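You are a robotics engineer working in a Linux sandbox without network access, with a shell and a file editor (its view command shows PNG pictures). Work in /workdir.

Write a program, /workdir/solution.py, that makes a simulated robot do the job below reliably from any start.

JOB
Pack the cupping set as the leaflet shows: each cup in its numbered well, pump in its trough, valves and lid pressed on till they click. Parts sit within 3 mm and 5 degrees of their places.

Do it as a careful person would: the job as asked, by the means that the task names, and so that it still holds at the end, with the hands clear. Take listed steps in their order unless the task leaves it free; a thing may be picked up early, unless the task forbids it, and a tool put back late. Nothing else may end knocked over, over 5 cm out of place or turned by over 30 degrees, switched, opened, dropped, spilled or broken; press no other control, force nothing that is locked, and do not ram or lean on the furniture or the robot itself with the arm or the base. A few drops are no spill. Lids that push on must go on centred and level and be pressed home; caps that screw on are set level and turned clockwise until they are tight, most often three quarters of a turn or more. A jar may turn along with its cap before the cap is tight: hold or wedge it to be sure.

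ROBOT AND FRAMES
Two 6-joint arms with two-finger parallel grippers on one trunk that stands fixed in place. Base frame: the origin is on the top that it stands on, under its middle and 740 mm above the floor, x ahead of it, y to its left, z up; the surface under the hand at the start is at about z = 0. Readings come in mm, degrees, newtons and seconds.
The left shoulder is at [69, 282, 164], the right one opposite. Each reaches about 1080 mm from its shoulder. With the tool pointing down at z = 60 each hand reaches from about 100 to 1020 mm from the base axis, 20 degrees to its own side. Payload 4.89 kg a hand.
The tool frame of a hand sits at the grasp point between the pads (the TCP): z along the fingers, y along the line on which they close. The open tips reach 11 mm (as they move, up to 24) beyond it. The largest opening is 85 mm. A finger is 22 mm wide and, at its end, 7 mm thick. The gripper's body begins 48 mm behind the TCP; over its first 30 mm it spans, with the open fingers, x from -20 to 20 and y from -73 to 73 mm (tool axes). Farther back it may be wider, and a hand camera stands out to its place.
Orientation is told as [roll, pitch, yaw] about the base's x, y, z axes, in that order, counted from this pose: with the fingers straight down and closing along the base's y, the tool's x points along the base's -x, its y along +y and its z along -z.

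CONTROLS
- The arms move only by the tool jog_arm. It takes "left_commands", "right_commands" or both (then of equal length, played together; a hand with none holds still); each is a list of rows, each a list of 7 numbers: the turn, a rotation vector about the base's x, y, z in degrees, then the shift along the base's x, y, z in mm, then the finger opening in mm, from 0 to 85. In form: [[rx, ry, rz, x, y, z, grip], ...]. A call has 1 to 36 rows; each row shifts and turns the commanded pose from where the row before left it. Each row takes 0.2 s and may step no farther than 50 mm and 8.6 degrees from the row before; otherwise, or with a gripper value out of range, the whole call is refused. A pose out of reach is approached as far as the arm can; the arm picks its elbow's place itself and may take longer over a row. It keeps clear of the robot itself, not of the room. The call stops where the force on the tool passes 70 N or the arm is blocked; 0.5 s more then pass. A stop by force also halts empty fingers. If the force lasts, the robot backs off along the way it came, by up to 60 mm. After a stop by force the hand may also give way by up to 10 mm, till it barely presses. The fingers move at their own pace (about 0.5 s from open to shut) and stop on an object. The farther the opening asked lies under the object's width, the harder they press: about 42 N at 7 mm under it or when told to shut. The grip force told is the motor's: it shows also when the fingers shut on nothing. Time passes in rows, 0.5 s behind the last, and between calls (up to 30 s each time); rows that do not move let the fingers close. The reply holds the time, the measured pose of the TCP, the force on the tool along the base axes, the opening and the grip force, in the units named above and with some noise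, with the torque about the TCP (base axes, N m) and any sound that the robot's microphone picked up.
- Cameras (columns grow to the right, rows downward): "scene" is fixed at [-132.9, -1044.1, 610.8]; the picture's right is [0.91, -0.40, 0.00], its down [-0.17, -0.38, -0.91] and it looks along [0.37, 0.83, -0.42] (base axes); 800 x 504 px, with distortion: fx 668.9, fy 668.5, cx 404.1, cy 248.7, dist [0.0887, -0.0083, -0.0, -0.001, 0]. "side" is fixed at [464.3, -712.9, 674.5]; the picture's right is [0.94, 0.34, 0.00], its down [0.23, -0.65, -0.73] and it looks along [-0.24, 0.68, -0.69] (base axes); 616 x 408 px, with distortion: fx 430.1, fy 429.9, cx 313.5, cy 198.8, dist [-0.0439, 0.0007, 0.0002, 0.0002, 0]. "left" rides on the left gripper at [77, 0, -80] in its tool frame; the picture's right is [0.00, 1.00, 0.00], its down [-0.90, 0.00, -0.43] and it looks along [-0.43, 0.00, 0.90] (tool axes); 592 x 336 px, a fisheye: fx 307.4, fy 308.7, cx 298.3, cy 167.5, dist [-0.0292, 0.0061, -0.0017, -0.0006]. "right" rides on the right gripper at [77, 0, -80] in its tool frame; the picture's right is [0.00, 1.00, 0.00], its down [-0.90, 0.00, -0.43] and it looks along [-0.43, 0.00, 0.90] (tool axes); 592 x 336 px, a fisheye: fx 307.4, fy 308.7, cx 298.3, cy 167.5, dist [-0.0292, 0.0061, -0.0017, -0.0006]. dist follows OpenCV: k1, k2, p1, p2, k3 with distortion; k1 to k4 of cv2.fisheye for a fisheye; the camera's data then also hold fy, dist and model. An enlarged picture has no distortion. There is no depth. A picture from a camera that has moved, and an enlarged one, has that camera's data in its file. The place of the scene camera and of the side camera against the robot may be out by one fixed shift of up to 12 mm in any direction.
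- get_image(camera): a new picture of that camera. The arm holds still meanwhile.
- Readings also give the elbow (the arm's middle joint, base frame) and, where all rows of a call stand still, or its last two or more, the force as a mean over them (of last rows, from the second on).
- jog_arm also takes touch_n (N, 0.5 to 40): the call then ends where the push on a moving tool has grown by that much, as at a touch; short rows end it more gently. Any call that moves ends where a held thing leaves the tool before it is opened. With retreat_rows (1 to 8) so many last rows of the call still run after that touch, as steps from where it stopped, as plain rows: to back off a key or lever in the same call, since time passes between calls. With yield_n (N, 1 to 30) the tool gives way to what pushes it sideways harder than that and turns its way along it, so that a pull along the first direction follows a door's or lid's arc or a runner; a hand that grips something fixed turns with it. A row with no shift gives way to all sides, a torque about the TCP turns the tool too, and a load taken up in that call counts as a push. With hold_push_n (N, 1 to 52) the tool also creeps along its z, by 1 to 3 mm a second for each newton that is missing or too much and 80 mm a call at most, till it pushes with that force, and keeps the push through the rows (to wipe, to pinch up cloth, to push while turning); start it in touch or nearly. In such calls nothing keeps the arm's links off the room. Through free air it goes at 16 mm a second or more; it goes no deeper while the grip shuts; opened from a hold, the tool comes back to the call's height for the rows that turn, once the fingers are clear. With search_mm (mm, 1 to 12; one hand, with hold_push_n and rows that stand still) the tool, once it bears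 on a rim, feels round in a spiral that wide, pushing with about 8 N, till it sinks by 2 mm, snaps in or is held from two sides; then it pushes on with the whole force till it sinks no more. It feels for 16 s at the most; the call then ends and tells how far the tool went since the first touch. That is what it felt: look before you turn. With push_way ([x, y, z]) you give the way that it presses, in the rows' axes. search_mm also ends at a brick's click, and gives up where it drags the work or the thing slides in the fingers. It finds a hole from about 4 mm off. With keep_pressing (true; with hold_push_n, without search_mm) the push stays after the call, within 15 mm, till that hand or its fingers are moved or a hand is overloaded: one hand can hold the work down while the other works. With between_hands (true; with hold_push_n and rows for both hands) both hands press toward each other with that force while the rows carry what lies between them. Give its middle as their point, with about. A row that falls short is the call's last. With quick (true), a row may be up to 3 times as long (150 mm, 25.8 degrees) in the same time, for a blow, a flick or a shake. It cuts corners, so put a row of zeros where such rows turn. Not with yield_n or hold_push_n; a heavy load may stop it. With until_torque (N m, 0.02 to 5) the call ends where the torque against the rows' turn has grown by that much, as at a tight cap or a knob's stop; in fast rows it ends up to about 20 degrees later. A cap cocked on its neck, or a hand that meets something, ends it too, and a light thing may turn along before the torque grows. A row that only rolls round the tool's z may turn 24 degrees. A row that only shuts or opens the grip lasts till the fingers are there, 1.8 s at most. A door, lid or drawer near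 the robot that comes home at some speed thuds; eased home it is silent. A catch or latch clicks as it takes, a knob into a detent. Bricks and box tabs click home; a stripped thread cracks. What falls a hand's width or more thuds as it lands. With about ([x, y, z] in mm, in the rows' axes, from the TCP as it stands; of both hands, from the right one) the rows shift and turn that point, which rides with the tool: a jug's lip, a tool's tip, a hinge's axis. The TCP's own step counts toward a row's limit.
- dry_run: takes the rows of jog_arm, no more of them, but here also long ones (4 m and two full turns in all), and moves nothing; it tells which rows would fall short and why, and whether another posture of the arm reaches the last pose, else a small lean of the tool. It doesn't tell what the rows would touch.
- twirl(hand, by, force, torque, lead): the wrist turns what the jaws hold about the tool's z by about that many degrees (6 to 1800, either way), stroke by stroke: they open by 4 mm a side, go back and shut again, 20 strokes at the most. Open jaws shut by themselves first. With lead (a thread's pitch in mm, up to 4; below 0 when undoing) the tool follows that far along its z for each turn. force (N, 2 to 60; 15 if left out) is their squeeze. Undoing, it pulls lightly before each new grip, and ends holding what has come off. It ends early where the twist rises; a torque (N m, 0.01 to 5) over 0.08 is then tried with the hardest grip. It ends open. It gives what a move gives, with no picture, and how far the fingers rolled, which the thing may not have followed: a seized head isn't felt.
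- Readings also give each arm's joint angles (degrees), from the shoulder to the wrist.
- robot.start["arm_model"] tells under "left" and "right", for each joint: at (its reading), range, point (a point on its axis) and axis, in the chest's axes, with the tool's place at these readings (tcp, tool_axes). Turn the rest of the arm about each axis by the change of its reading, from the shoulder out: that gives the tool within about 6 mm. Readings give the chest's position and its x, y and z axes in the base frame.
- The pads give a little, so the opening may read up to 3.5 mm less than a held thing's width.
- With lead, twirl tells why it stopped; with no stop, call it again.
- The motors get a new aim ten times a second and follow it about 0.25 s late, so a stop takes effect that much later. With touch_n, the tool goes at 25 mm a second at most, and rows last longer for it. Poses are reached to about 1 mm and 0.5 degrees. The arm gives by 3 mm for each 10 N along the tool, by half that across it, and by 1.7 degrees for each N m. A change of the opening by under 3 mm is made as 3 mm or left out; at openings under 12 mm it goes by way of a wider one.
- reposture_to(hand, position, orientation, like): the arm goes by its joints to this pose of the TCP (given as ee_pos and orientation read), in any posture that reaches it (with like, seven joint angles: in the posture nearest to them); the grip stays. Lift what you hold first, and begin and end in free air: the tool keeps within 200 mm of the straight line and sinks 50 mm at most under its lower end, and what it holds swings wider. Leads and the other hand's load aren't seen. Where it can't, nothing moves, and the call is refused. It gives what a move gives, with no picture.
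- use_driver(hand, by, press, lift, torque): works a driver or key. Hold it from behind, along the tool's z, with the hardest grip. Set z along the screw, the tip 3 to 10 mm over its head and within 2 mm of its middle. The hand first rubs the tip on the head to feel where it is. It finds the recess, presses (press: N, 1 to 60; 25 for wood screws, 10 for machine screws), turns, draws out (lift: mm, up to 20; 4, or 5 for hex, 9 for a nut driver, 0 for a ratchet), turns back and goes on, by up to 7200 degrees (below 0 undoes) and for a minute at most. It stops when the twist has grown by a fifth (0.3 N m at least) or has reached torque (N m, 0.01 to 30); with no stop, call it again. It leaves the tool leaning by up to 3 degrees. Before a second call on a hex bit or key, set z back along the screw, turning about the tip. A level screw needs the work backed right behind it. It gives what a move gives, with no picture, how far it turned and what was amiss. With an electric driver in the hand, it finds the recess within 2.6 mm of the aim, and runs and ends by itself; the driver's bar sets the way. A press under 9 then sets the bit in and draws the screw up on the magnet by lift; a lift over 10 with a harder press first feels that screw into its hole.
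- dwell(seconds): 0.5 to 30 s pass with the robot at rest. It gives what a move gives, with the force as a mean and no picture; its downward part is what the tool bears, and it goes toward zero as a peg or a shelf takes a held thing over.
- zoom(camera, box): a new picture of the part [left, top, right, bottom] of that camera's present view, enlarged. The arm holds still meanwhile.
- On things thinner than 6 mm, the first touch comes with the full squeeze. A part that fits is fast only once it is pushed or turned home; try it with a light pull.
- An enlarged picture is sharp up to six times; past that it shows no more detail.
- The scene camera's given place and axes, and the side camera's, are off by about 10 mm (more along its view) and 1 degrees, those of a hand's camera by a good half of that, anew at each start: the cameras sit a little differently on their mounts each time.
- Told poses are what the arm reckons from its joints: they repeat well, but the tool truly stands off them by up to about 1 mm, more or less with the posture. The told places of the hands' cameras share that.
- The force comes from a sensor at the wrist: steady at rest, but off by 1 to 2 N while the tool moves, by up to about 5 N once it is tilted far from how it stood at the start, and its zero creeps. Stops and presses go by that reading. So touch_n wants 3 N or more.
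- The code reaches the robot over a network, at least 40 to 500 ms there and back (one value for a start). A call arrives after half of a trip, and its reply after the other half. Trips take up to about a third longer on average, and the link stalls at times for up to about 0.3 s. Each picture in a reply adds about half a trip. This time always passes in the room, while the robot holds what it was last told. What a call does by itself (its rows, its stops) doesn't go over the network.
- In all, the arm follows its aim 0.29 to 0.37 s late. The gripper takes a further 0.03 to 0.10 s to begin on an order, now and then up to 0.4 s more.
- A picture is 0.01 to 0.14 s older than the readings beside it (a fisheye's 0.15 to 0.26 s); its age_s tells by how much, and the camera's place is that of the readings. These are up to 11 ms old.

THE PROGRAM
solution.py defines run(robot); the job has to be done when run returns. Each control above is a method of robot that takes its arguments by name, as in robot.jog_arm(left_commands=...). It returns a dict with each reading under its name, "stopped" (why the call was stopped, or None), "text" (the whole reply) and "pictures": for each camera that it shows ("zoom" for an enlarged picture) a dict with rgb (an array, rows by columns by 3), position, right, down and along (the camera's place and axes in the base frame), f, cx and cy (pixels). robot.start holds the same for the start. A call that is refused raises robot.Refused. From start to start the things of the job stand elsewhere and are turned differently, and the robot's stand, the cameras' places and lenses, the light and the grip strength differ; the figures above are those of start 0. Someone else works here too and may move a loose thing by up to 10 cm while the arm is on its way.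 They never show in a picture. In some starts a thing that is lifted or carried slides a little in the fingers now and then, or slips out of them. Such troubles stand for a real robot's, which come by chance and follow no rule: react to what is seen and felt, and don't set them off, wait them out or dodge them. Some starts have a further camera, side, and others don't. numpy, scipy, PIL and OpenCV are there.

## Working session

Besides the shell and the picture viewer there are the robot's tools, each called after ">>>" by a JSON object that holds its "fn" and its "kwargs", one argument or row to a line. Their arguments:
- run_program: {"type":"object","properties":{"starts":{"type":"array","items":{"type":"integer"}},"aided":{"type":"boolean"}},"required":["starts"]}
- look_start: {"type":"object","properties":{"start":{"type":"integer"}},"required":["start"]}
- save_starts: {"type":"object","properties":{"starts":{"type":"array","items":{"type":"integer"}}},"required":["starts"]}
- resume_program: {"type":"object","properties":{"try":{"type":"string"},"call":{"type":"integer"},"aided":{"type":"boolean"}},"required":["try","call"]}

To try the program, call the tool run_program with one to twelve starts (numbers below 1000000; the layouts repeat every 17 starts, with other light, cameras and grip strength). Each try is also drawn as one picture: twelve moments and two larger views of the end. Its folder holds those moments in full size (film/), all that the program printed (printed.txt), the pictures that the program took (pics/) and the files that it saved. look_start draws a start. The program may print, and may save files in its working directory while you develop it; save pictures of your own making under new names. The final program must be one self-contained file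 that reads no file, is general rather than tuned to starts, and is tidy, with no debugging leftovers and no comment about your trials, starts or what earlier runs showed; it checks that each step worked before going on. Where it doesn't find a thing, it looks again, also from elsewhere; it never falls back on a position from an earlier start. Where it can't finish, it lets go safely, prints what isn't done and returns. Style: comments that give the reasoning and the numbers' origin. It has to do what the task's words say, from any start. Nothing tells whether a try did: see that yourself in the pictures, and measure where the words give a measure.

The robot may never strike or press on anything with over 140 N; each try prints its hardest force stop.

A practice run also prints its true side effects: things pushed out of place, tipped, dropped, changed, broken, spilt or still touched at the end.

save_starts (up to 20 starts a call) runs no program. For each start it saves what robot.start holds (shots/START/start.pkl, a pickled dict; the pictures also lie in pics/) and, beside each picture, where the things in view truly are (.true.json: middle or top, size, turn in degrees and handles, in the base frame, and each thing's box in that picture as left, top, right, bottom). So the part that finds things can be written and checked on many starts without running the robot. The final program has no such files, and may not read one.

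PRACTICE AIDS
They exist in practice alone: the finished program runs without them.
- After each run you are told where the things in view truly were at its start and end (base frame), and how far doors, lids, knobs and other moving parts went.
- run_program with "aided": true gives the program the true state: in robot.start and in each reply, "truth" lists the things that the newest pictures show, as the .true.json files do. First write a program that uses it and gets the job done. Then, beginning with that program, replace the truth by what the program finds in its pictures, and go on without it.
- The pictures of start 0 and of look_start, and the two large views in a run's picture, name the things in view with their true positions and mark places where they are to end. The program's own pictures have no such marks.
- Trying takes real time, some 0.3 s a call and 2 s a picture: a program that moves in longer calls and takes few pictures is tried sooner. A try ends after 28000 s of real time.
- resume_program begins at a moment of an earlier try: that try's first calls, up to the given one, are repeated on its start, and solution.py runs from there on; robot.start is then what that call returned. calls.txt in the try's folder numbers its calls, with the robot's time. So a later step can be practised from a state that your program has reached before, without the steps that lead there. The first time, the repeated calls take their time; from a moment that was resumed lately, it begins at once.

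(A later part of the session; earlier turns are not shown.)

```bash
cd /workdir; ls; ls src dev; wc -l src/*; cat build.sh; cat src/a_geometry.py
```

```text
build.sh
dev
mont.py
pics
runs
shots
solution.py
src
start0
view
dev:
a1.py
a2.py
a3.py
a4.py
a5.py
a6.py
ba0.py
e1.py
e10.py
e2.py
e3.py
e4.py
e5.py
e6.py
e7.py
e8.py
e9.py
h.py
lib0.py
lib1.py
ov.py
show.py
slides.py
src_v1
sweep.py
t1.py
t10.py
t11.py
t12.py
t13.py
t14.py
t15.py
t16.py
t2.py
t3.py
t4.py
t5.py
t6.py
t7.py
t8.py
t9.py
tail.py

src:
a_geometry.py
b_vision.py
c_finding.py
d_arm.py
e_grips.py
f_job.py
  351 src/a_geometry.py
  185 src/b_vision.py
  116 src/c_finding.py
  193 src/d_arm.py
   84 src/e_grips.py
  475 src/f_job.py
 1404 total
#!/bin/sh
# build.sh [dev]
cd /workdir; cat src/[a-z]_*.py > solution.py; [ "$1" = dev ] && cat dev/tail.py >> solution.py; python -c "import solution" && wc -l solution.py
"""Packs the cupping set: five cups, five valves, the pump and the lid.

Everything is found with the hand cameras, by fitting the outlines of the parts to the edges
in the pictures. Lengths are in mm, angles in degrees, poses are 4 x 4 matrices.
"""
import contextlib
import copy
import functools
import itertools
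from collections import namedtuple

import cv2
import numpy as np
from scipy.optimize import least_squares
from scipy.spatial import ConvexHull
from scipy.spatial.transform import Rotation

UP = np.array([0.0, 0.0, 1.0])
DOWN = np.diag([-1.0, 1.0, -1.0])  # the tool's axes at orientation [0, 0, 0]


# ---------------------------------------------------------------- poses

def turn(vector):
    return Rotation.from_rotvec(vector, degrees=True).as_matrix()


def turn_vector(matrix):
    return Rotation.from_matrix(matrix[:3, :3]).as_rotvec(degrees=True)


def frame(place=(0, 0, 0), axes=np.eye(3)):
    pose = np.eye(4)
    pose[:3, :3], pose[:3, 3] = axes, place
    return pose


def level(place, yaw=0.0):
    return frame(place, turn(UP * yaw))


def tool_axes(yaw, pitch=0.0, roll=0.0):
    return Rotation.from_euler("xyz", [roll, pitch, yaw], degrees=True).as_matrix() @ DOWN


def inverse(pose):
    return frame(-pose[:3, :3].T @ pose[:3, 3], pose[:3, :3].T)


def apply(pose, points):
    return np.asarray(points, float) @ pose[:3, :3].T + pose[:3, 3]


def shifted(pose, shift):
    return frame(pose[:3, 3] + shift, pose[:3, :3])


def nudged(pose, step, axes=np.eye(3)):
    """The pose shifted by step[:3] and turned on the spot by step[3:], both in the given axes."""
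    return frame(pose[:3, 3] + axes @ step[:3], turn(axes @ step[3:]) @ pose[:3, :3])


def wrapped(angle):
    return (angle + 180) % 360 - 180


def heading(vector):
    return np.degrees(np.arctan2(vector[1], vector[0]))


def tilt(pose):
    return np.degrees(np.arccos(np.clip(pose[2, 2], -1, 1)))


def length(vector):
    return float(np.linalg.norm(vector))


def unit(vectors):
    return vectors / np.maximum(np.linalg.norm(vectors, axis=-1, keepdims=True), 1e-9)


def first(entry):
    return entry[0]


def best(results):
    """Of results that begin with their support, the one that the pictures bear out most."""
    return max(results, key=first)


# ---------------------------------------------------------------- shapes

def circle(count):
    angles = np.arange(count) * 2 * np.pi / count
    return np.column_stack([np.cos(angles), np.sin(angles), np.zeros(count)])


def lathe(profile, count=40):
    """Points of a round body about z, from its profile of (radius, height)."""
    return np.vstack([circle(count) * radius + UP * z for radius, z in profile])


def block(xs, ys, zs, rounding=0.0):
    """Points of a box between the given bounds, with rounded edges."""
    inner = [(low + rounding, high - rounding) for low, high in (xs, ys, zs)]
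    corners = np.array(list(itertools.product(*inner)))
    if not rounding:
        return corners
    octant = unit(np.array([v for v in itertools.product(range(4), repeat=3) if sum(v) == 3]))
    return np.vstack([c + rounding * octant * np.sign(c - corners.mean(0)) for c in corners])


SEE_THROUGH = ("glass", "clear")


class Solid:
    """A convex piece of a part. Its tint names the colour by which its outline shows."""

    def __init__(self, points, tint=None):
        self.points, self.tint = np.asarray(points, float), tint
        self.planes = np.unique(ConvexHull(self.points).equations.round(4), axis=0)

    def entry(self, eye, points):
        """Where the rays from the eye enter the solid: 1 is at the points, inf is a miss."""
        height = self.planes[:, :3] @ eye + self.planes[:, 3]
        rate = (points - eye) @ self.planes[:, :3].T
        crossing = -height / np.where(np.abs(rate) < 1e-9, 1e-9, rate)
        enters = np.where(rate < 0, crossing, -np.inf).max(1)
        leaves = np.where(rate >= 0, crossing, np.inf).min(1)
        return np.where((enters < leaves) & (leaves > 0), enters, np.inf)

    def gap(self, points):
        """A lower bound of the points' distances from the solid."""
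        return (points @ self.planes[:, :3].T + self.planes[:, 3]).max(1)

    def outline(self, pixels):
        """Evenly spaced points on the silhouette, and its outward normals in the picture."""
        order = cv2.convexHull(pixels.astype(np.float32), returnPoints=False)[:, 0]
        following = np.roll(order, -1)
        sides = pixels[following] - pixels[order]
        sizes = np.maximum(np.linalg.norm(sides, axis=1), 1e-6)
        ends = np.cumsum(sizes)
        count = int(np.clip(ends[-1] / 7, 12, 110))
        along = (np.arange(count) + 0.5) * ends[-1] / count
        side = np.searchsorted(ends, along)
        share = ((ends[side] - along) / sizes[side])[:, None]
        points = self.points[order[side]] * share + self.points[following[side]] * (1 - share)
        normals = unit(sides[side, ::-1] * [1, -1])
        outward = np.sign(((pixels[order[side]] - pixels[order].mean(0)) * normals).sum(1))
        return points, normals * outward[:, None]


class Part:
    """A thing made of convex solids. It is spotted by those of its tint, and gripped across its width."""

    def __init__(self, name, solids, tint, width=0.0):
        self.name, self.solids, self.tint, self.width = name, solids, tint, width
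        self.points = np.vstack([solid.points for solid in solids])
        self.middle = (self.points.min(0) + self.points.max(0)) / 2
        self.radius = np.linalg.norm(self.points - self.middle, axis=1).max()

    def edges(self, view, pose):
        """The edges that a view should show: (points in the part's frame, normals, tint)."""
        eye = apply(inverse(pose), view.eye)
        found = []
        for solid in self.solids:
            if solid.tint is None:
                continue
            points, normals = solid.outline(view.project(apply(pose, solid.points)))
            shown = view.shows(apply(pose, points))
            for other in self.solids:
                if other is solid:
                    continue
                if other.tint == solid.tint or solid.tint in SEE_THROUGH:
                    shown &= np.isinf(other.entry(eye, points))  # no clear edge against the other
                elif other.tint not in SEE_THROUGH:
                    shown &= other.entry(eye, points) > 0.995
            found.append((points[shown], normals[shown], solid.tint))
        return found


# The sizes below were measured on the set itself.
TRAY_FLOOR = 4.0     # the trays' floors above the table
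WELL_FLOOR = 6.0     # the case's well floors, insert top and lip top above its foot
INSERT_TOP = 26.0
LIP_TOP = 34.0
LIP_INSIDE = (124.0, 74.0)
WELLS = [(-88, 36, 30), (-19, 36, 27), (44, 36, 24), (99, 36, 21), (99, -36, 18)]  # x, y, radius
TROUGH = [(-115.2, -69.5), (-96.2, -69.5), (-96.2, -55.5), (52.8, -55.5),
          (52.8, -24.5), (-96.2, -24.5), (-96.2, -10.5), (-115.2, -10.5)]
CUP_HEIGHT = 64.0
VALVE_SEAT = 56.0    # a valve's foot above its cup's foot, once it has clicked
VALVE_HEIGHT = 22.0
PUMP_SEAT = (-31.5, -40.0, 31.0)  # the middle of the pump's axis in the case's frame
PUMP_BALANCE = -7.0  # the heavy handle draws its centre of mass this far back
LID_HEIGHT = 95.0


def cup_part(number):
    """A cup stands on a ring 1 mm narrower than its well; its frame is at the middle of its foot."""
    radius = WELLS[number - 1][2] - 2.0
    ring = lathe([(radius + 0.4, 0), (radius + 1, 0.8), (radius + 1, 4.3), (radius + 0.3, 5)])
    dome = [((radius - 0.4) * np.cos(a), 40 + 16.3 * np.sin(a)) for a in np.radians([0, 23, 45, 68, 80])]
    nipple = lathe([(4.4, 56), (4.4, 61), (3, CUP_HEIGHT)], 24)
    solids = [Solid(ring, "glass"), Solid(lathe([(radius - 0.4, 3)] + dome), "clear"), Solid(nipple, "plain")]
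    return Part(f"cup {number}", solids, "glass", width=2 * radius)


def pump_part():
    """The pump lies along its x, with the nozzle ahead; its frame is at the middle of its axis."""
    def along_x(profile):
        return lathe(profile, 32)[:, [2, 0, 1]]
    return Part("pump", [Solid(block((-82, -66), (-28, 28), (-14, 14), 3), "red"),
                         Solid(along_x([(3.5, -66), (3.5, -40)])),
                         Solid(along_x([(12, -40), (14, -38), (14, 58), (12, 62)]), "plain"),
                         Solid(along_x([(14.2, 30), (14.2, 50)]), "teal"),
                         Solid(along_x([(8.5, 62), (8.5, 81), (7.5, 82)]), "red")], "red", width=28)


CUPS = [cup_part(number) for number in range(1, 6)]
VALVE = Part("valve", [Solid(lathe([(7.45, 0), (7.45, 13), (6.45, 14)]), "yellow"),
                       Solid(lathe([(2.5, 14), (2.5, 18)], 16), "yellow"),
                       Solid(lathe([(3.2, 18), (4, 19), (4, 21), (3.2, VALVE_HEIGHT)], 24), "yellow")],
             "yellow", width=15)
ROUND = CUPS + [VALVE]
PUMP = pump_part()
LID = Part("lid", [Solid(block((-47.5, 47.5), (-7.5, 7.5), (80, LID_HEIGHT), 3.3), "teal"),
                   Solid(block((-47.5, -35.5), (-7.5, 7.5), (64, 83), 3), "teal"),
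                   Solid(block((35.5, 47.5), (-7.5, 7.5), (64, 83), 3), "teal"),
                   Solid(block((-128, 128), (-78, 78), (0, 64.5), 3.5), "glass"),
                   Solid(block((-130, 130), (-80, 80), (0, 5)), "glass")], "teal", width=16)


class Case(Part):
    """The case shows best by the edges of its white insert: the lip, the wells and the trough."""

    def __init__(self):
        walls = [block((-130, 130), (side * 77 - 3, side * 77 + 3), (0, LIP_TOP)) for side in (-1, 1)]
        walls += [block((side * 127 - 3, side * 127 + 3), (-80, 80), (0, LIP_TOP)) for side in (-1, 1)]
        insert = Solid(block((-124, 124), (-74, 74), (0, INSERT_TOP)))
        super().__init__("case", [Solid(wall, "teal") for wall in walls] + [insert], "teal")

    @staticmethod
    def polygon(corners):
        """Points along a counter-clockwise polygon, short of its corners, and outward normals."""
        points, normals = [], []
        for a, b in zip(np.array(corners, float), np.roll(corners, -1, axis=0)):
            way, size = unit(b - a), length(b - a)
            for t in np.linspace(3, size - 3, max(2, int(size / 4.5))):
                points.append([*(a + t * way), INSERT_TOP])
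                normals.append([way[1], -way[0], 0])
        return np.array(points), np.array(normals)

    def edges(self, view, pose):
        eye = apply(inverse(pose), view.eye)
        x, y = LIP_INSIDE
        lip, outward = self.polygon([(-x, -y), (x, -y), (x, y), (-x, y)])
        lip[((eye - lip) * outward).sum(1) > 0, 2] = LIP_TOP  # seen from outside, it hides its foot
        trough, away = self.polygon(TROUGH)
        rims = np.vstack([circle(40) * r + [x, y, INSERT_TOP] for x, y, r in WELLS])
        found = []
        for points, dark, tint in ((lip, outward, "white"), (trough, -away, "hollow"),
                                   (rims, -np.tile(circle(40), (len(WELLS), 1)), "hollow")):
            shown = view.shows(apply(pose, points + dark))
            if tint == "hollow":  # a wall seen almost edge on blurs its rim with its foot
                slope = ((eye - points) * dark).sum(1) / (eye[2] - INSERT_TOP)
                shown &= (slope < 0.02) | (slope > 0.12)
            here = view.project(apply(pose, points))
            tangents = view.project(apply(pose, points + 0.1 * np.cross(UP, dark))) - here
            normals = unit(tangents[:, ::-1] * [1, -1])
            side = view.project(apply(pose, points + 0.1 * dark)) - here
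            normals *= np.sign((side * normals).sum(1))[:, None]
            found.append((points[shown], normals[shown], tint))
        return found


CASE = Case()
Thing = namedtuple("Thing", "part pose")


def middle_of(thing):
    return apply(thing.pose, thing.part.middle)


def is_lying(thing):
    return thing.part in ROUND and tilt(thing.pose) > 45


def lying(part, yaw):
    """A round part on its side, with its middle over the origin, its top towards yaw and its x down."""
    axes = turn(UP * yaw) @ turn([0, 90 if part is VALVE else 92, 0])  # a cup's ring props up its foot
    return frame([*-(axes @ part.middle)[:2], -(part.points @ axes[2]).min()], axes)


# ---------------------------------------------------------------- the gripper

def fingertip(opening):
    """How far the tips reach beyond the TCP: they swing on links 57 mm long, from 11 to 24 mm."""
    return np.sqrt(57.15 ** 2 - (opening / 2 - 5.5) ** 2) - 32.6


def finger_points(opening):
    """The corners of the pads and of the links behind them, in the tool's frame."""
    half, tip = opening / 2, fingertip(opening)
    swing = np.radians(40.4) - np.arcsin((half - 5.5) / 57.15)
    elbow = (37.5 + 31.5 * np.cos(swing) + 4.1 * np.sin(swing),
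             -83.5 + 31.5 * np.sin(swing) - 4.1 * np.cos(swing))
    pad = [(11, half, tip), (11, half + 7, tip), (11, half + 12, tip - 22),
           (11, half, tip - 38), (11, half + 14, tip - 38)]
    links = [(13.5, half + 1, tip - 38), (13.5, half + 14, tip - 34), (13.5, half + 31, tip - 48),
             (13.5, *elbow), (20, half + 1, tip - 50), (20, 7, -75), (20, 37, -90)]
    return [np.array([(sx * x, sy * y, z) for x, y, z in piece for sx in (-1, 1)])
            for piece in (pad, links) for sy in (-1, 1)]


def palm_points():
    return [block((-30, 30), (-40, 40), (-90, -58)), lathe([(45, -90), (45, -240)], 12)]


CAMERA_POINTS = block((40, 100), (-25, 25), (-110, -68))


@functools.cache
def hand_cloud(opening):
    """Points all over the skin of the hand and of its camera, for judging clearances."""
    cloud = []
    for corners in finger_points(opening) + palm_points() + [CAMERA_POINTS]:
        pitch = 4 if corners[:, 2].max() > -50 else 9
        ticks = [np.linspace(low, high, int((high - low) / pitch) + 2)
                 for low, high in zip(corners.min(0), corners.max(0))]
        grid = np.array(list(itertools.product(*ticks)))
        planes = Solid(corners).planes
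        heights = grid @ planes[:, :3].T + planes[:, 3]
        height = heights.max(1)
        on_skin = grid - height[:, None] * planes[heights.argmax(1), :3]
        cloud += [corners, on_skin[(height < 0.1) & (height > -0.8 * pitch)]]
    return np.vstack(cloud)


def clearance(tool, opening, things, enough=10.0):
    """The least gap between the hand and the things, as far as it is under enough."""
    cloud, least = apply(tool, hand_cloud(opening)), enough
    for part, pose in things:
        local = apply(inverse(pose), cloud)
        for solid in part.solids:
            near = ((local > solid.points.min(0) - least) & (local < solid.points.max(0) + least)).all(1)
            least = solid.gap(local[near]).min(initial=least)
            if least < 0:
                return least
    return least
```

```bash
cd /workdir; cat src/b_vision.py src/c_finding.py
```

```text
# ---------------------------------------------------------------- pictures

# The hand cameras as told: at [77, 0, -80] in the tool's frame, tipped towards the fingers.
CAMERA = frame([77, 0, -80], np.array([[0, 1, 0], [-0.9029, 0, -0.4298], [-0.4298, 0, 0.9029]]).T)

# For each tint: the mix of red, green and blue that falls at its outline, the blur in pixels, and
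# the least slope per pixel that stands out from the grain.
TINTS = {"white": ((1, 0, 0), 1.0, 3.0), "hollow": ((1, 0, 0), 1.0, 2.0),
         "plain": ((0.4, 0.4, 0.2), 1.0, 1.5), "red": ((1, -0.7, -0.3), 1.3, 2.0),
         "yellow": ((0.6, 0.4, -1), 1.3, 1.5), "teal": ((-1, 0.6, 0.4), 1.3, 1.2),
         "glass": ((-1, 0.6, 0.4), 1.8, 0.55), "clear": ((0.4, 0.4, 0.2), 1.0, 1.2)}
EITHER_WAY = ("plain", "clear")  # these may be darker or brighter than what lies behind them


def sample(image, pixels):
    """Bilinear values of an image at an array of pixel places of shape (rows, columns, 2)."""
    return cv2.remap(image, pixels.astype(np.float32), None, cv2.INTER_LINEAR)


class View:
    """An enlarged picture from a hand's camera, with the place that it was taken from."""

    def __init__(self, picture, tcp, opening, mount):
        axes = np.column_stack([picture[key] for key in ("right", "down", "along")])
        self.tool = frame(tcp, axes @ CAMERA[:3, :3].T)  # finer than the orientation reading
        self.focal, self.centre = picture["f"], np.array([picture["cx"], picture["cy"]])
        hand = finger_points(opening) + palm_points()
        self.blockers = [(inverse(self.tool), Solid(points)) for points in hand]
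        self.place_camera(mount)
        self.rgb = picture["rgb"]
        self.size = np.array(self.rgb.shape[1::-1])
        self.maps = {}
        # The table and the insert are near grey, so the brighter dull pixels show the colour cast.
        few = cv2.resize(self.rgb, (64, 64), interpolation=cv2.INTER_AREA).reshape(-1, 3) + 1.0
        dull = few[(few.min(1) > 0.7 * few.max(1)) & (few.max(1) < 250)]
        bright = dull[dull[:, 1] >= np.percentile(dull[:, 1], 70)] if len(dull) else np.ones((1, 3))
        self.gains = 1 / np.median(bright / bright.mean(1, keepdims=True), axis=0)

    def place_camera(self, mount):
        """mount: how far the camera truly sits from its told place, as a step in the tool's axes."""
        self.camera = self.tool @ nudged(CAMERA, mount)
        self.eye = self.camera[:3, 3]

    def project(self, points, camera=None):
        camera = self.camera if camera is None else camera
        local = (np.asarray(points) - camera[:3, 3]) @ camera[:3, :3]
        return self.focal * local[..., :2] / np.maximum(local[..., 2:], 1.0) + self.centre

    def on_plane(self, pixel, height):
        ray = self.camera[:3, :3] @ [*(pixel - self.centre), self.focal]
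        return self.eye + ray * (height - self.eye[2]) / ray[2]

    def scale(self, point):
        """Pixels for each mm at that point."""
        return self.focal / max(1.0, (point - self.eye) @ self.camera[:3, 2])

    def past(self, things):
        """The same view, knowing that these things hide what is behind them; flat glass does not."""
        view = copy.copy(self)
        view.blockers = self.blockers + [(inverse(pose), solid) for part, pose in things
                                         for solid in part.solids if solid.tint != "glass"]
        return view

    def shows(self, points):
        """Which of the points lie in the picture and are not hidden."""
        pixels = self.project(points)
        shown = ((pixels > 5) & (pixels < self.size - 6)).all(1)
        for back, solid in self.blockers:
            shown[shown] = solid.entry(apply(back, self.eye), apply(back, points[shown])) > 1
        return shown

    def share_shown(self, thing):
        return np.mean([self.shows(apply(thing.pose, solid.points)).mean() for solid in thing.part.solids])

    def colour(self, tint, blur=0.0):
        mix, least_blur, _ = TINTS[tint]
        image = self.rgb.astype(np.float32) @ (self.gains * mix).astype(np.float32)
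        return cv2.GaussianBlur(image, (0, 0), max(blur, least_blur))

    def slopes(self, tint, blur=0.0):
        """The tint's gradient, in units of the least slope that counts as an edge."""
        _, least_blur, least_slope = TINTS[tint]
        blur = max(round(blur), least_blur)
        if (tint, blur) not in self.maps:
            image = self.colour(tint, blur) * np.float32(blur / least_blur / least_slope / 8)
            self.maps[tint, blur] = np.dstack([cv2.Sobel(image, -1, 1, 0), cv2.Sobel(image, -1, 0, 1)])
        return self.maps[tint, blur]

    def agreement(self, pixels, normals, tint, blur):
        """From 0 to 1: how well the picture has edges at the pixels, across those normals."""
        slopes = sample(self.slopes(tint, blur), pixels)
        fall = -(slopes * normals.astype(np.float32)).sum(-1)
        fall = np.abs(fall) if tint in EITHER_WAY else np.maximum(fall, 0)
        strength = np.hypot(slopes[..., 0], slopes[..., 1]) + 1e-6
        return (fall / strength) ** 4 * strength / (strength + 2)

    def nearest_edges(self, pixels, normals, tint, reach):
        """The edges within reach along the normals, and which of the pixels have one."""
        steps = np.linspace(-reach - 1, reach + 1, 41)
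        slopes = sample(self.slopes(tint), pixels[:, None] + steps[:, None] * normals[:, None])
        fall = -(slopes * normals[:, None]).sum(-1)
        fall = np.abs(fall) if tint in EITHER_WAY else fall
        before, here, after = fall[:, :-2], fall[:, 1:-1], fall[:, 2:]
        square = here > 0.8 * np.hypot(slopes[:, 1:-1, 0], slopes[:, 1:-1, 1])
        peak = (here > before) & (here >= after) & (here > 1) & square
        merit = peak * np.sqrt(np.abs(here)) * (1 - 0.6 * (steps[1:-1] / (reach + 1)) ** 2)
        chosen = (np.arange(len(pixels)), merit.argmax(1))
        bend = np.minimum(before - 2 * here + after, -1e-6)[chosen]
        between = np.clip(0.5 * (before - after)[chosen] / bend, -1, 1)
        offsets = steps[1:-1][chosen[1]] + between * (steps[1] - steps[0])
        return pixels + offsets[:, None] * normals, peak[chosen]


def slide(view, part, pose, reach):
    """Slides the part's outline over the picture, by up to reach mm, to where it fits best."""
    middle = apply(pose, part.middle)
    scale = view.scale(middle)
    spacing = max(2.0, reach * scale / 14)
    steps = np.arange(-14, 15) * spacing
    steps = steps[np.abs(steps) <= reach * scale + 1]
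    shifts = np.array(list(itertools.product(steps, steps)))
    total, count = np.zeros(len(shifts)), 0
    for points, normals, tint in part.edges(view, pose):
        if len(points):
            pixels = view.project(apply(pose, points[::2])) + shifts[:, None]
            total += view.agreement(pixels, normals[::2], tint, 0.7 * spacing).sum(1)
            count += pixels.shape[1]
    target = view.on_plane(view.project(middle) + shifts[total.argmax()], middle[2])
    return total.max() / max(count, 10), shifted(pose, target - middle)


def match(view, part, pose, reach):
    """Pairs the part's edge points with the picture's: (points, normals, pixels), and how many
    points were looked for."""
    pairs, wanted = [(np.zeros((0, 3)), np.zeros((0, 2)), np.zeros((0, 2)))], 0
    for points, normals, tint in part.edges(view, pose):
        if len(points):
            pixels, found = view.nearest_edges(view.project(apply(pose, points)), normals, tint, reach)
            pairs.append((points[found], normals[found], pixels[found]))
            wanted += len(points)
    return [np.vstack(column) for column in zip(*pairs)], wanted


def misses(view, pose, pairs, camera=None):
    points, normals, pixels = pairs
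    return ((view.project(apply(pose, points), camera) - pixels) * normals).sum(1)


def fit(views, part, expected, spread, guess=None, axes=np.eye(3), reach=2.5):
    """Refines a pose until the outline lies on the edges of the views.

    spread holds how far the pose may be from the expected one (shift and turn in the given axes);
    reach, how far the guess may be off. Returns the share of the outline borne out, and the pose.
    """
    pivot = frame(part.middle)
    start = expected @ pivot
    step = np.zeros(6)
    if guess is not None:
        step = np.r_[axes.T @ ((guess @ pivot) - start)[:3, 3], axes.T @ turn_vector(guess @ inverse(expected))]

    def posed(step):
        return nudged(start, step, axes) @ inverse(pivot)

    for share in (1, 1, 0.6, 0.6, 0.4, 0.3, 0.3):
        normal = np.diag(1 / np.square(spread, dtype=float))
        pull = -normal @ step
        borne_out = wanted = 0
        for view in views:
            scale = view.scale(apply(posed(step), part.middle))
            grain = max(0.6, 0.15 * scale)  # edges are good to about 0.6 pixel, the sizes to 0.15 mm
            window = max(3 * grain, share * reach * scale)
            pairs, count = match(view, part, posed(step), window)
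            miss = misses(view, posed(step), pairs)
            rates = np.column_stack([misses(view, posed(step + 0.01 * e), pairs) - miss
                                     for e in np.eye(6)]) / 0.01
            # Neighbouring points err alike, so a view counts as no more than 40 of them.
            weights = 40 / max(40, len(miss)) / grain ** 2 / (1 + (3 * miss / window) ** 2) ** 2
            normal += rates.T @ (rates * weights[:, None])
            pull -= rates.T @ (weights * miss)
            borne_out += np.sum(np.abs(miss) < 2 * grain)
            wanted += count
        step += np.linalg.solve(normal, pull)
    return borne_out / max(wanted, 12), posed(step)


# ---------------------------------------------------------------- finding things

# The table between the arms' feet and the leaflet, which has drawings of all the parts on it.
CELL = 3.0
TABLE = np.dstack(np.meshgrid(np.arange(90, 590, CELL), np.arange(-750, 750, CELL), indexing="ij"))
BORNE_OUT = 0.45  # a part bears out 0.6 to 0.9 of its outline, a wrong guess less than 0.4


def stances(part):
    """The ways in which a part may rest on a level surface, with its middle over the origin."""
    if part is PUMP:
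        return [level((0, 0, 14), yaw) for yaw in range(0, 360, 6)]
    if part is LID:
        return [level((0, 0, 0), yaw) for yaw in range(0, 180, 6)]
    if part is CASE:
        return [level((0, 0, 0), yaw) for yaw in range(0, 360, 4)]
    return [np.eye(4)]


def stencil(part, stance):
    """The part's coloured pieces as seen from above, against their surroundings."""
    half = int((part.radius + 25) / CELL)
    image = np.zeros((2 * half + 1, 2 * half + 1), np.float32)
    for solid in part.solids:
        if solid.tint == part.tint:
            cells = np.round(apply(stance, solid.points)[:, 1::-1] / CELL).astype(np.int32) + half
            cv2.fillConvexPoly(image, cv2.convexHull(cells), 1)
    kernel = image - cv2.GaussianBlur(image, (0, 0), 12 / CELL)
    return kernel / (kernel * image).sum()


def seeds(view, part, poses, floor, most):
    """The places on the table where the part's colour has its shape: for each, the likeliest poses."""
    coloured = np.vstack([solid.points for solid in part.solids if solid.tint == part.tint])
    height = apply(poses[0], part.middle if part in CUPS else coloured.mean(0))[2]
    points = np.dstack([TABLE, np.full(TABLE.shape[:2], floor + height)])
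    plan = sample(view.colour(part.tint, 1.5), view.project(points))
    shown = view.shows(points.reshape(-1, 3)).reshape(plan.shape)
    plan = np.where(shown, np.maximum(plan, 0), 0).astype(np.float32)
    responses = np.array([cv2.filter2D(plan, -1, stencil(part, pose)) for pose in poses])
    best = responses.max(0)
    peaks = np.argwhere((best == cv2.dilate(best, np.ones((7, 7)))) & (best > 4 * TINTS[part.tint][2]))
    for row, column in sorted(peaks, key=lambda peak: -best[tuple(peak)])[:most]:
        order = np.argsort(-responses[:, row, column])[:4]
        yield [shifted(poses[i], [*TABLE[row, column], floor]) for i in order]


def resting_spread(part, slack, rise):
    lean = 3.0 if part is LID else 0.3  # the lid may rest on the edge of its tray
    return [slack, slack, rise, lean, lean, 6]


def home_in(view, part, guess, slack, rise):
    """Fits a resting part that is within slack of the guess, and within rise of its height."""
    results = []
    for change in (0, -0.5, 0.5, -1, 1) if rise > 5 else [0]:
        pose = slide(view, part, shifted(guess, UP * change * rise), slack)[1]
        spread = resting_spread(part, slack, rise)
        rough = fit([view], part, pose, spread, reach=min(6.0, 0.12 * part.radius))[1]
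        results.append(fit([view], part, pose, spread, rough))
        if results[-1][0] > 0.85:
            break
    return best(results)


def find_all(view, kinds, floor, rise, most=12, slack=12.0, fallen=False):
    """The things of these like kinds that a view shows, as (support, thing), the surest first."""
    typical = kinds[len(kinds) // 2]
    found = []
    for poses in seeds(view, typical, stances(typical), floor, most):
        tries = [(*slide(view, part, pose, slack), part) for part in kinds for pose in poses]
        for score, pose, part in sorted(tries, key=lambda entry: -entry[0])[:3]:
            if score > 0.25 and view.share_shown(Thing(part, pose)) > 0.55:
                support, pose = home_in(view, part, pose, slack / 2, rise)
                found.append((support, Thing(part, pose)))
    kept = []
    for support, thing in sorted(found, key=lambda entry: -entry[0]):
        if support > BORNE_OUT and not any(overlap(thing, other) for _, other in kept):
            kept.append((support, thing))
    return kept


def overlap(one, other):
    """Whether two finds of like kinds cannot be two things: there is one pump, one lid, one case."""
    room = 0.4 * (one.part.width + other.part.width) if one.part in ROUND else np.inf
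    return length((middle_of(one) - middle_of(other))[:2]) < room


def calibrate(views, poses):
    """Finds the camera's true place on the hand from views of the case at several turns and heights.

    poses holds the case as fitted in each view alone. Returns the mount, the case's pose, and the
    least share of the case's edges that these explain in any view.
    """
    guess = level([*np.mean([pose[:2, 3] for pose in poses], axis=0), 0], heading(poses[0][:2, 0]))
    # The arm stands off its told poses by about 0.3 mm and 0.07 degrees, differently in each view.
    spread = np.r_[[8] * 3, [1] * 3, 20, 20, 5, np.tile([0.3] * 3 + [0.07] * 3, len(views))]

    def unpack(values):
        cameras = [nudged(view.tool @ nudged(CAMERA, values[:6]), step)
                   for view, step in zip(views, values[9:].reshape(-1, 6))]
        return nudged(guess, np.r_[values[6:8], 0, 0, 0, values[8]]), cameras

    def errors(values):
        case, cameras = unpack(values)
        return [misses(view, case, pair, camera) for view, pair, camera in zip(views, pairs, cameras)]

    pairs, wanted = zip(*[match(view, CASE, pose, 2.0) for view, pose in zip(views, poses)])
    values = least_squares(lambda v: np.concatenate(errors(v) + [v / spread]), np.zeros(len(spread)),
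                           loss="soft_l1").x
    if np.abs(values[9:] / spread[9:]).max() > 6:
        return values[:6], unpack(values)[0], 0.0
    support = min(np.sum(np.abs(miss) < 1.2) / count for miss, count in zip(errors(values), wanted))
    return values[:6], unpack(values)[0], support
```

```bash
cd /workdir; cat src/d_arm.py src/e_grips.py
```

```text
# ---------------------------------------------------------------- the arms

class Mishap(Exception):
    """A step went wrong in a way that another try may mend."""


class NoRoom(Mishap):
    """This arm cannot get at something; the other one might."""


class Arm:
    """One arm. pose is the tool as measured, aim as commanded; load is in the tool's frame."""

    WRIST = 242.0    # from the TCP back to the wrist's centre, by the arm's model
    NEAREST = 250.0  # with the wrist nearer to its own foot than this, the arm meets itself

    def __init__(self, robot, name):
        self.robot, self.name = robot, name
        self.side = 1 if name == "left" else -1
        self.foot = np.array([60.0, 420.0 * self.side])
        self.lens = robot.start["pictures"][name]
        self.mount = np.zeros(6)
        self.load, self.sounds = None, ""
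        self.read(robot.start)
        self.aim, self.grip = self.pose, 85.0

    def read(self, reply):
        roll, pitch, yaw = reply[f"{self.name}_orientation"]
        self.pose = frame(reply[f"{self.name}_ee_pos"], tool_axes(yaw, pitch, roll))
        self.opening = reply[f"{self.name}_opening"]
        self.sounds += str(reply.get("heard", ""))

    def carried(self):
        return [Thing(self.load.part, self.pose @ self.load.pose)] if self.load else []

    def look(self, target=None, size=np.inf):
        """An enlarged picture that reaches size mm around the target, or of all that is ahead."""
        extent = np.array(self.lens["rgb"].shape[1::-1])
        middle, half = extent / 2, extent.min() / 2
        if target is not None:
            ray = apply(inverse(self.pose @ nudged(CAMERA, self.mount)), target)
            angle = np.arctan2(length(ray[:2]), ray[2])  # a fisheye spreads angles evenly
            half = min(half, self.lens["f"] * size / length(ray))
            middle = [self.lens["cx"], self.lens["cy"]] + self.lens["f"] * angle * unit(ray[:2])
            middle = np.clip(middle, half, extent - half)
        box = [int(round(edge)) for edge in (*(middle - half), *(middle + half))]
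        picture = self.robot.zoom(camera=self.name, box=box)["pictures"]["zoom"]
        return View(picture, self.pose[:3, 3], self.opening, self.mount)

    # ---- paths

    def outward(self, pose):
        """From the arm's foot to its wrist, seen from above."""
        return apply(pose, [0, 0, -self.WRIST])[:2] - self.foot

    def bearing(self, pose):
        """The heading of the arm's plane; the wrist stands 133 mm beside it."""
        out = self.outward(pose)
        return heading(out) + self.side * np.degrees(np.arcsin(min(1, 133 / length(out))))

    def wrist_height(self, pose):
        """Of the wrist's lower joint: the next one is 100 mm from the centre, and sinks as the tool points out."""
        fingers = turn(-UP * self.bearing(pose)) @ pose[:3, 2]
        return apply(pose, [0, 0, -self.WRIST])[2] - 100 * max(0, unit(fingers[[0, 2]])[0])

    def twist(self, pose):
        """The tool's yaw, counted within the last joint's one turn, and its lean at that yaw."""
        quaternion = Rotation.from_matrix(pose[:3, :3] @ DOWN).as_quat()
        yaw, middle = np.degrees(2 * np.arctan2(quaternion[2], quaternion[3])), self.bearing(pose)
        return middle + wrapped(yaw - middle), turn_vector(turn(-UP * yaw) @ pose[:3, :3] @ DOWN)

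    def route(self, start, goal, step, swing):
        """Poses along a straight line that bends round the arm's foot, at most step and swing apart."""
        (yaw, lean), (end_yaw, end_lean) = self.twist(start), self.twist(goal)
        ring = min(300, length(self.outward(start)), length(self.outward(goal)))

        def pose_at(t):
            axes = turn(UP * (yaw + t * (end_yaw - yaw))) @ turn(lean + t * (end_lean - lean)) @ DOWN
            pose = frame(start[:3, 3] + t * (goal - start)[:3, 3], axes)
            out = self.outward(pose)
            return shifted(pose, np.r_[unit(out) * max(0, ring - length(out)), 0])

        shares = np.linspace(0, 1, 31)
        shifts = np.linalg.norm(np.diff([pose_at(t)[:3, 3] for t in shares], axis=0), axis=1)
        turns = (abs(end_yaw - yaw) + length(end_lean - lean)) / len(shifts)
        effort = np.r_[0, np.cumsum(np.maximum(shifts / step, turns / swing) + 1e-9)]
        marks = np.linspace(0, effort[-1], int(effort[-1]) + 2)[1:]
        return [pose_at(t) for t in np.interp(marks, effort, shares)]

    def rows(self, goals, step=45.0, swing=8.0):
        """The rows that lead through the goals. The robot rounds them to a tenth, so this does too."""
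        pose, rows = self.aim, []
        for goal in goals:
            for way in self.route(pose, goal, step, swing):
                row = np.round(np.r_[turn_vector(way @ inverse(pose)), (way - pose)[:3, 3]], 1)
                pose = nudged(pose, np.roll(row, 3))
                rows.append([*row.tolist(), self.grip])
        return rows

    def reaches(self, *goals):
        """A move that falls short may stray anywhere, so every long one is asked about first."""
        rows = self.rows(goals, step=120, swing=25)
        try:
            return "every row is in reach" in self.robot.dry_run(**{f"{self.name}_commands": rows})["text"]
        except self.robot.Refused:
            return False

    # ---- moves

    def still(self, count):
        return [[0.0] * 6 + [self.grip]] * count

    def jog(self, rows, **options):
        """Plays the rows; returns whether a touch ended them. Any other stop is a mishap."""
        for chunk in (rows[i:i + 36] for i in range(0, len(rows), 36)):
            reply = self.robot.jog_arm(**{f"{self.name}_commands": chunk}, **options)
            self.read(reply)
            for row in chunk:
                self.aim = nudged(self.aim, np.roll(row[:6], 3))
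            astray = length((self.aim - self.pose)[:3, 3]) > 12 and "hold_push_n" not in options
            if reply["stopped"] or astray:
                self.aim = self.pose
            if self.load and self.opening < self.load.part.width - 4.5:
                name, self.load = self.load.part.name, None
                raise Mishap(f"the {name} left the fingers")
            if reply["stopped"] and "touch_n" in options:
                return True
            if reply["stopped"] or astray:
                raise Mishap(reply["stopped"] or f"the {self.name} arm fell short")
        return False

    def move(self, *goals, step=45.0):
        """Two still rows let the arm, which lags by a third of a second, arrive before a picture."""
        self.jog(self.rows(goals, step) + self.still(2))

    def travel(self, goal, grip=None):
        """A move through free air, if need be by way of a pose that is well inside the arm's range."""
        roomy = frame((400, 250 * self.side, 300), DOWN)
        for goals in ([goal], [roomy, goal]):
            if self.reaches(*goals):
                self.grip = self.grip if grip is None else float(grip)
                return self.move(*goals)
        raise NoRoom(f"the {self.name} arm finds no way")

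    def rise_to(self, height):
        if self.aim[2, 3] < height - 1:
            self.move(shifted(self.aim, UP * (height - self.aim[2, 3])), step=30)

    def feel_to(self, goal, step=15.0):
        """Moves slowly; returns whether it met something. 5 N is well over the sensor's 2 N of error."""
        start, way = self.aim, unit((goal - self.aim)[:3, 3])
        touched = self.jog(self.rows([goal], step), touch_n=5)
        if touched:  # the robot then aims at the point of the line that the tool has come to
            self.aim = frame(start[:3, 3] + way * (way @ (self.pose - start)[:3, 3]), goal[:3, :3])
        return touched

        self.grip = float(opening)
        self.jog(self.still(4))

    def settle(self, goal, point, leeway):
        """Brings a point of the tool's frame over its place at the goal to within 0.4 mm.

        The joints stick by up to 0.8 mm and 0.5 degrees, so small corrections alone do nothing.
        Each try backs off and comes in the same way, last of all straight down.
        """
        aim = goal
        for _ in range(5):
            above = shifted(aim, UP * 8)
            self.move(nudged(above, np.array([3, -3, 0, 0, 0, 1.5])), above, above, aim, step=6)
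            slant = turn_vector(goal @ inverse(self.pose))
            error = apply(goal, point) - apply(self.pose, point)
            if length(error[:2]) < 0.4 and length(slant) < leeway:
                return
            pivot = frame(point)
            aim = nudged(aim @ pivot, 0.8 * np.r_[error, slant]) @ inverse(pivot)

    def press(self, forces):
        """Pushes straight down, harder each time, until a catch snaps; then lifts off."""
        for force in forces:
            self.jog(self.still(8), hold_push_n=force, push_way=[0, 0, -1])
            if self.clicked():
                break
        # The arm gives by 0.37 mm for each newton, and its aim has crept that far beyond the tool.
        self.aim = shifted(self.pose, -UP * 0.37 * force)
        self.read(self.robot.jog_arm(**{f"{self.name}_commands": self.rows([shifted(self.pose, UP * 12)], 12)
                                        + self.still(2)}))
        self.aim = self.pose

    def clicked(self):
        return "snap" in self.sounds or "click" in self.sounds


# ---------------------------------------------------------------- ways of holding

# tips:  the height in the part's frame to which the pads' lowest corner comes
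# wide, shut, free: openings to come down over it, to grip it (7 mm under is the full grip), to let go
# depth: how far it sinks from the rim of its place to its seat
# drop:  how far over its seat it may be let go, so that the fingers stay off the case
# play:  how far over its seat it may stop and yet be in; on the rim it stops at depth
# hover: its height over the seat for the last look, which has to show the place under it
Handling = namedtuple("Handling", "tips wide shut free depth drop play hover")
HANDLING = {VALVE: Handling(2.5, 31, 8.5, 27, 8, 0, 6, 36),
            PUMP: Handling(-8, 37, 18, 35, 9, 6, 7.5, 26),
            LID: Handling(70, 40, 0, 40, 8, 0, 5, 18),
            **{cup: Handling(22, cup.width + 16, cup.width - 8, cup.width + 6, 20, 9, 13, 34) for cup in CUPS}}
HALF_PAD = 11.0


def symmetries(part):
    """The turns about its z that leave a part looking the same."""
    step = 360 if part is PUMP else 180 if part is LID else 15
    return [level((0, 0, 0), yaw) for yaw in range(0, 360, step)]


def spins(thing):
    """The turns about its z by which one grip on a resting thing gives others as good."""
    return [np.eye(4)] if is_lying(thing) else symmetries(thing.part)


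def upright_grips(part):
    """A lean takes the wrist away from the arm's own foot, or the hand away from a neighbour."""
    for pitch in (0, -10, 10, -20, 20, 30, 40):
        axes = tool_axes(0, pitch)
        sine = axes[0, 2]  # a leaning pad reaches deepest with one corner, so that goes near the middle
        yield 0.15 * abs(pitch), (16 * sine, 0, HANDLING[part].tips + HALF_PAD * abs(sine)), axes


def lying_grips(part):
    """Leaning 35 to 55 degrees over a fallen part's top, the hand can stand it up; else only turn it."""
    # The pads' lower corner stays 2.5 mm off the floor, and lies well up the straight part of the wall.
    corner = np.array([min(part.width / 2 - 2.5, 12), 0, 10 if part is VALVE else 28])
    for yaw, pitch in ((0, -35), (180, 55), (0, -60), (180, 70), (0, -80), (180, 110), (180, 130)):
        axes = tool_axes(yaw, pitch)
        yield 0, corner - HALF_PAD * axes[:, 0] * np.sign(axes[0, 0]), axes


def pump_grips():
    pads = np.vstack(finger_points(PUMP.width)[:2]) - UP * fingertip(PUMP.width)
    for yaw, pitch, roll, along in itertools.product((0, 180), (0, -12, 12, -25, 25, -33, 33, 40, 46),
                                                     (0, -6, 6, -12, 12, -20, 20), (0, -8, 8, -14, 14)):
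        axes = tool_axes(yaw, pitch, roll)
        # The tips must pass the barrel's widest, whatever that asks of the pads' corners.
        beyond = max(1.5, (HANDLING[PUMP].tips - (pads @ axes[2]).min()) / axes[2, 2])
        # Held far from its centre of mass, it swings. Leaning pads bear on their lower half.
        tips = np.array([PUMP_BALANCE + along + 9 * axes[0, 2], 0, 0]) + axes[:, 2] * beyond
        yield 0.15 * abs(pitch) + 0.4 * abs(roll) + 0.25 * abs(along), tips, axes


def grips(thing):
    """Tool poses in the thing's frame, each with a cost for straying from the upright, centred grip."""
    part = thing.part
    styles = pump_grips() if part is PUMP else lying_grips(part) if is_lying(thing) else upright_grips(part)
    return [(cost, frame(tips - axes[:, 2] * fingertip(part.width), axes)) for cost, tips, axes in styles]


def drawn_back(tool, rise):
    """The tool drawn back along its fingers until it is that much higher."""
    return shifted(tool, tool[:3, 2] * rise / tool[2, 2])


def awkwardness(arm, tool, opening, obstacles):
    """The cost of a tool pose among obstacles; infinite where the hand or the arm has no room."""
    radial = length(arm.outward(tool))
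    bulk = apply(tool, np.vstack(palm_points() + [CAMERA_POINTS]))
    # The leaflet leans away at 54 degrees, from x = 490 at the nearest.
    leaflet = (bulk[:, 0] - 490 - bulk[:, 2] / np.tan(np.radians(54))).max()
    # The trays' rims are 14 mm high; the wrist's joints are 60 mm in radius and must pass over a cup.
    if radial < arm.NEAREST or bulk[:, 2].min() < 20 or arm.wrist_height(tool) < 140 or leaflet > 25:
        return np.inf
    gap = clearance(tool, opening, obstacles)
    if gap < 0.5:
        return np.inf
    swing = abs(arm.twist(tool)[0] - arm.twist(arm.aim)[0])
    return 30 / gap + 0.2 * max(0, 280 - radial) + 0.2 * max(0, leaflet + 20) + 0.01 * swing
```

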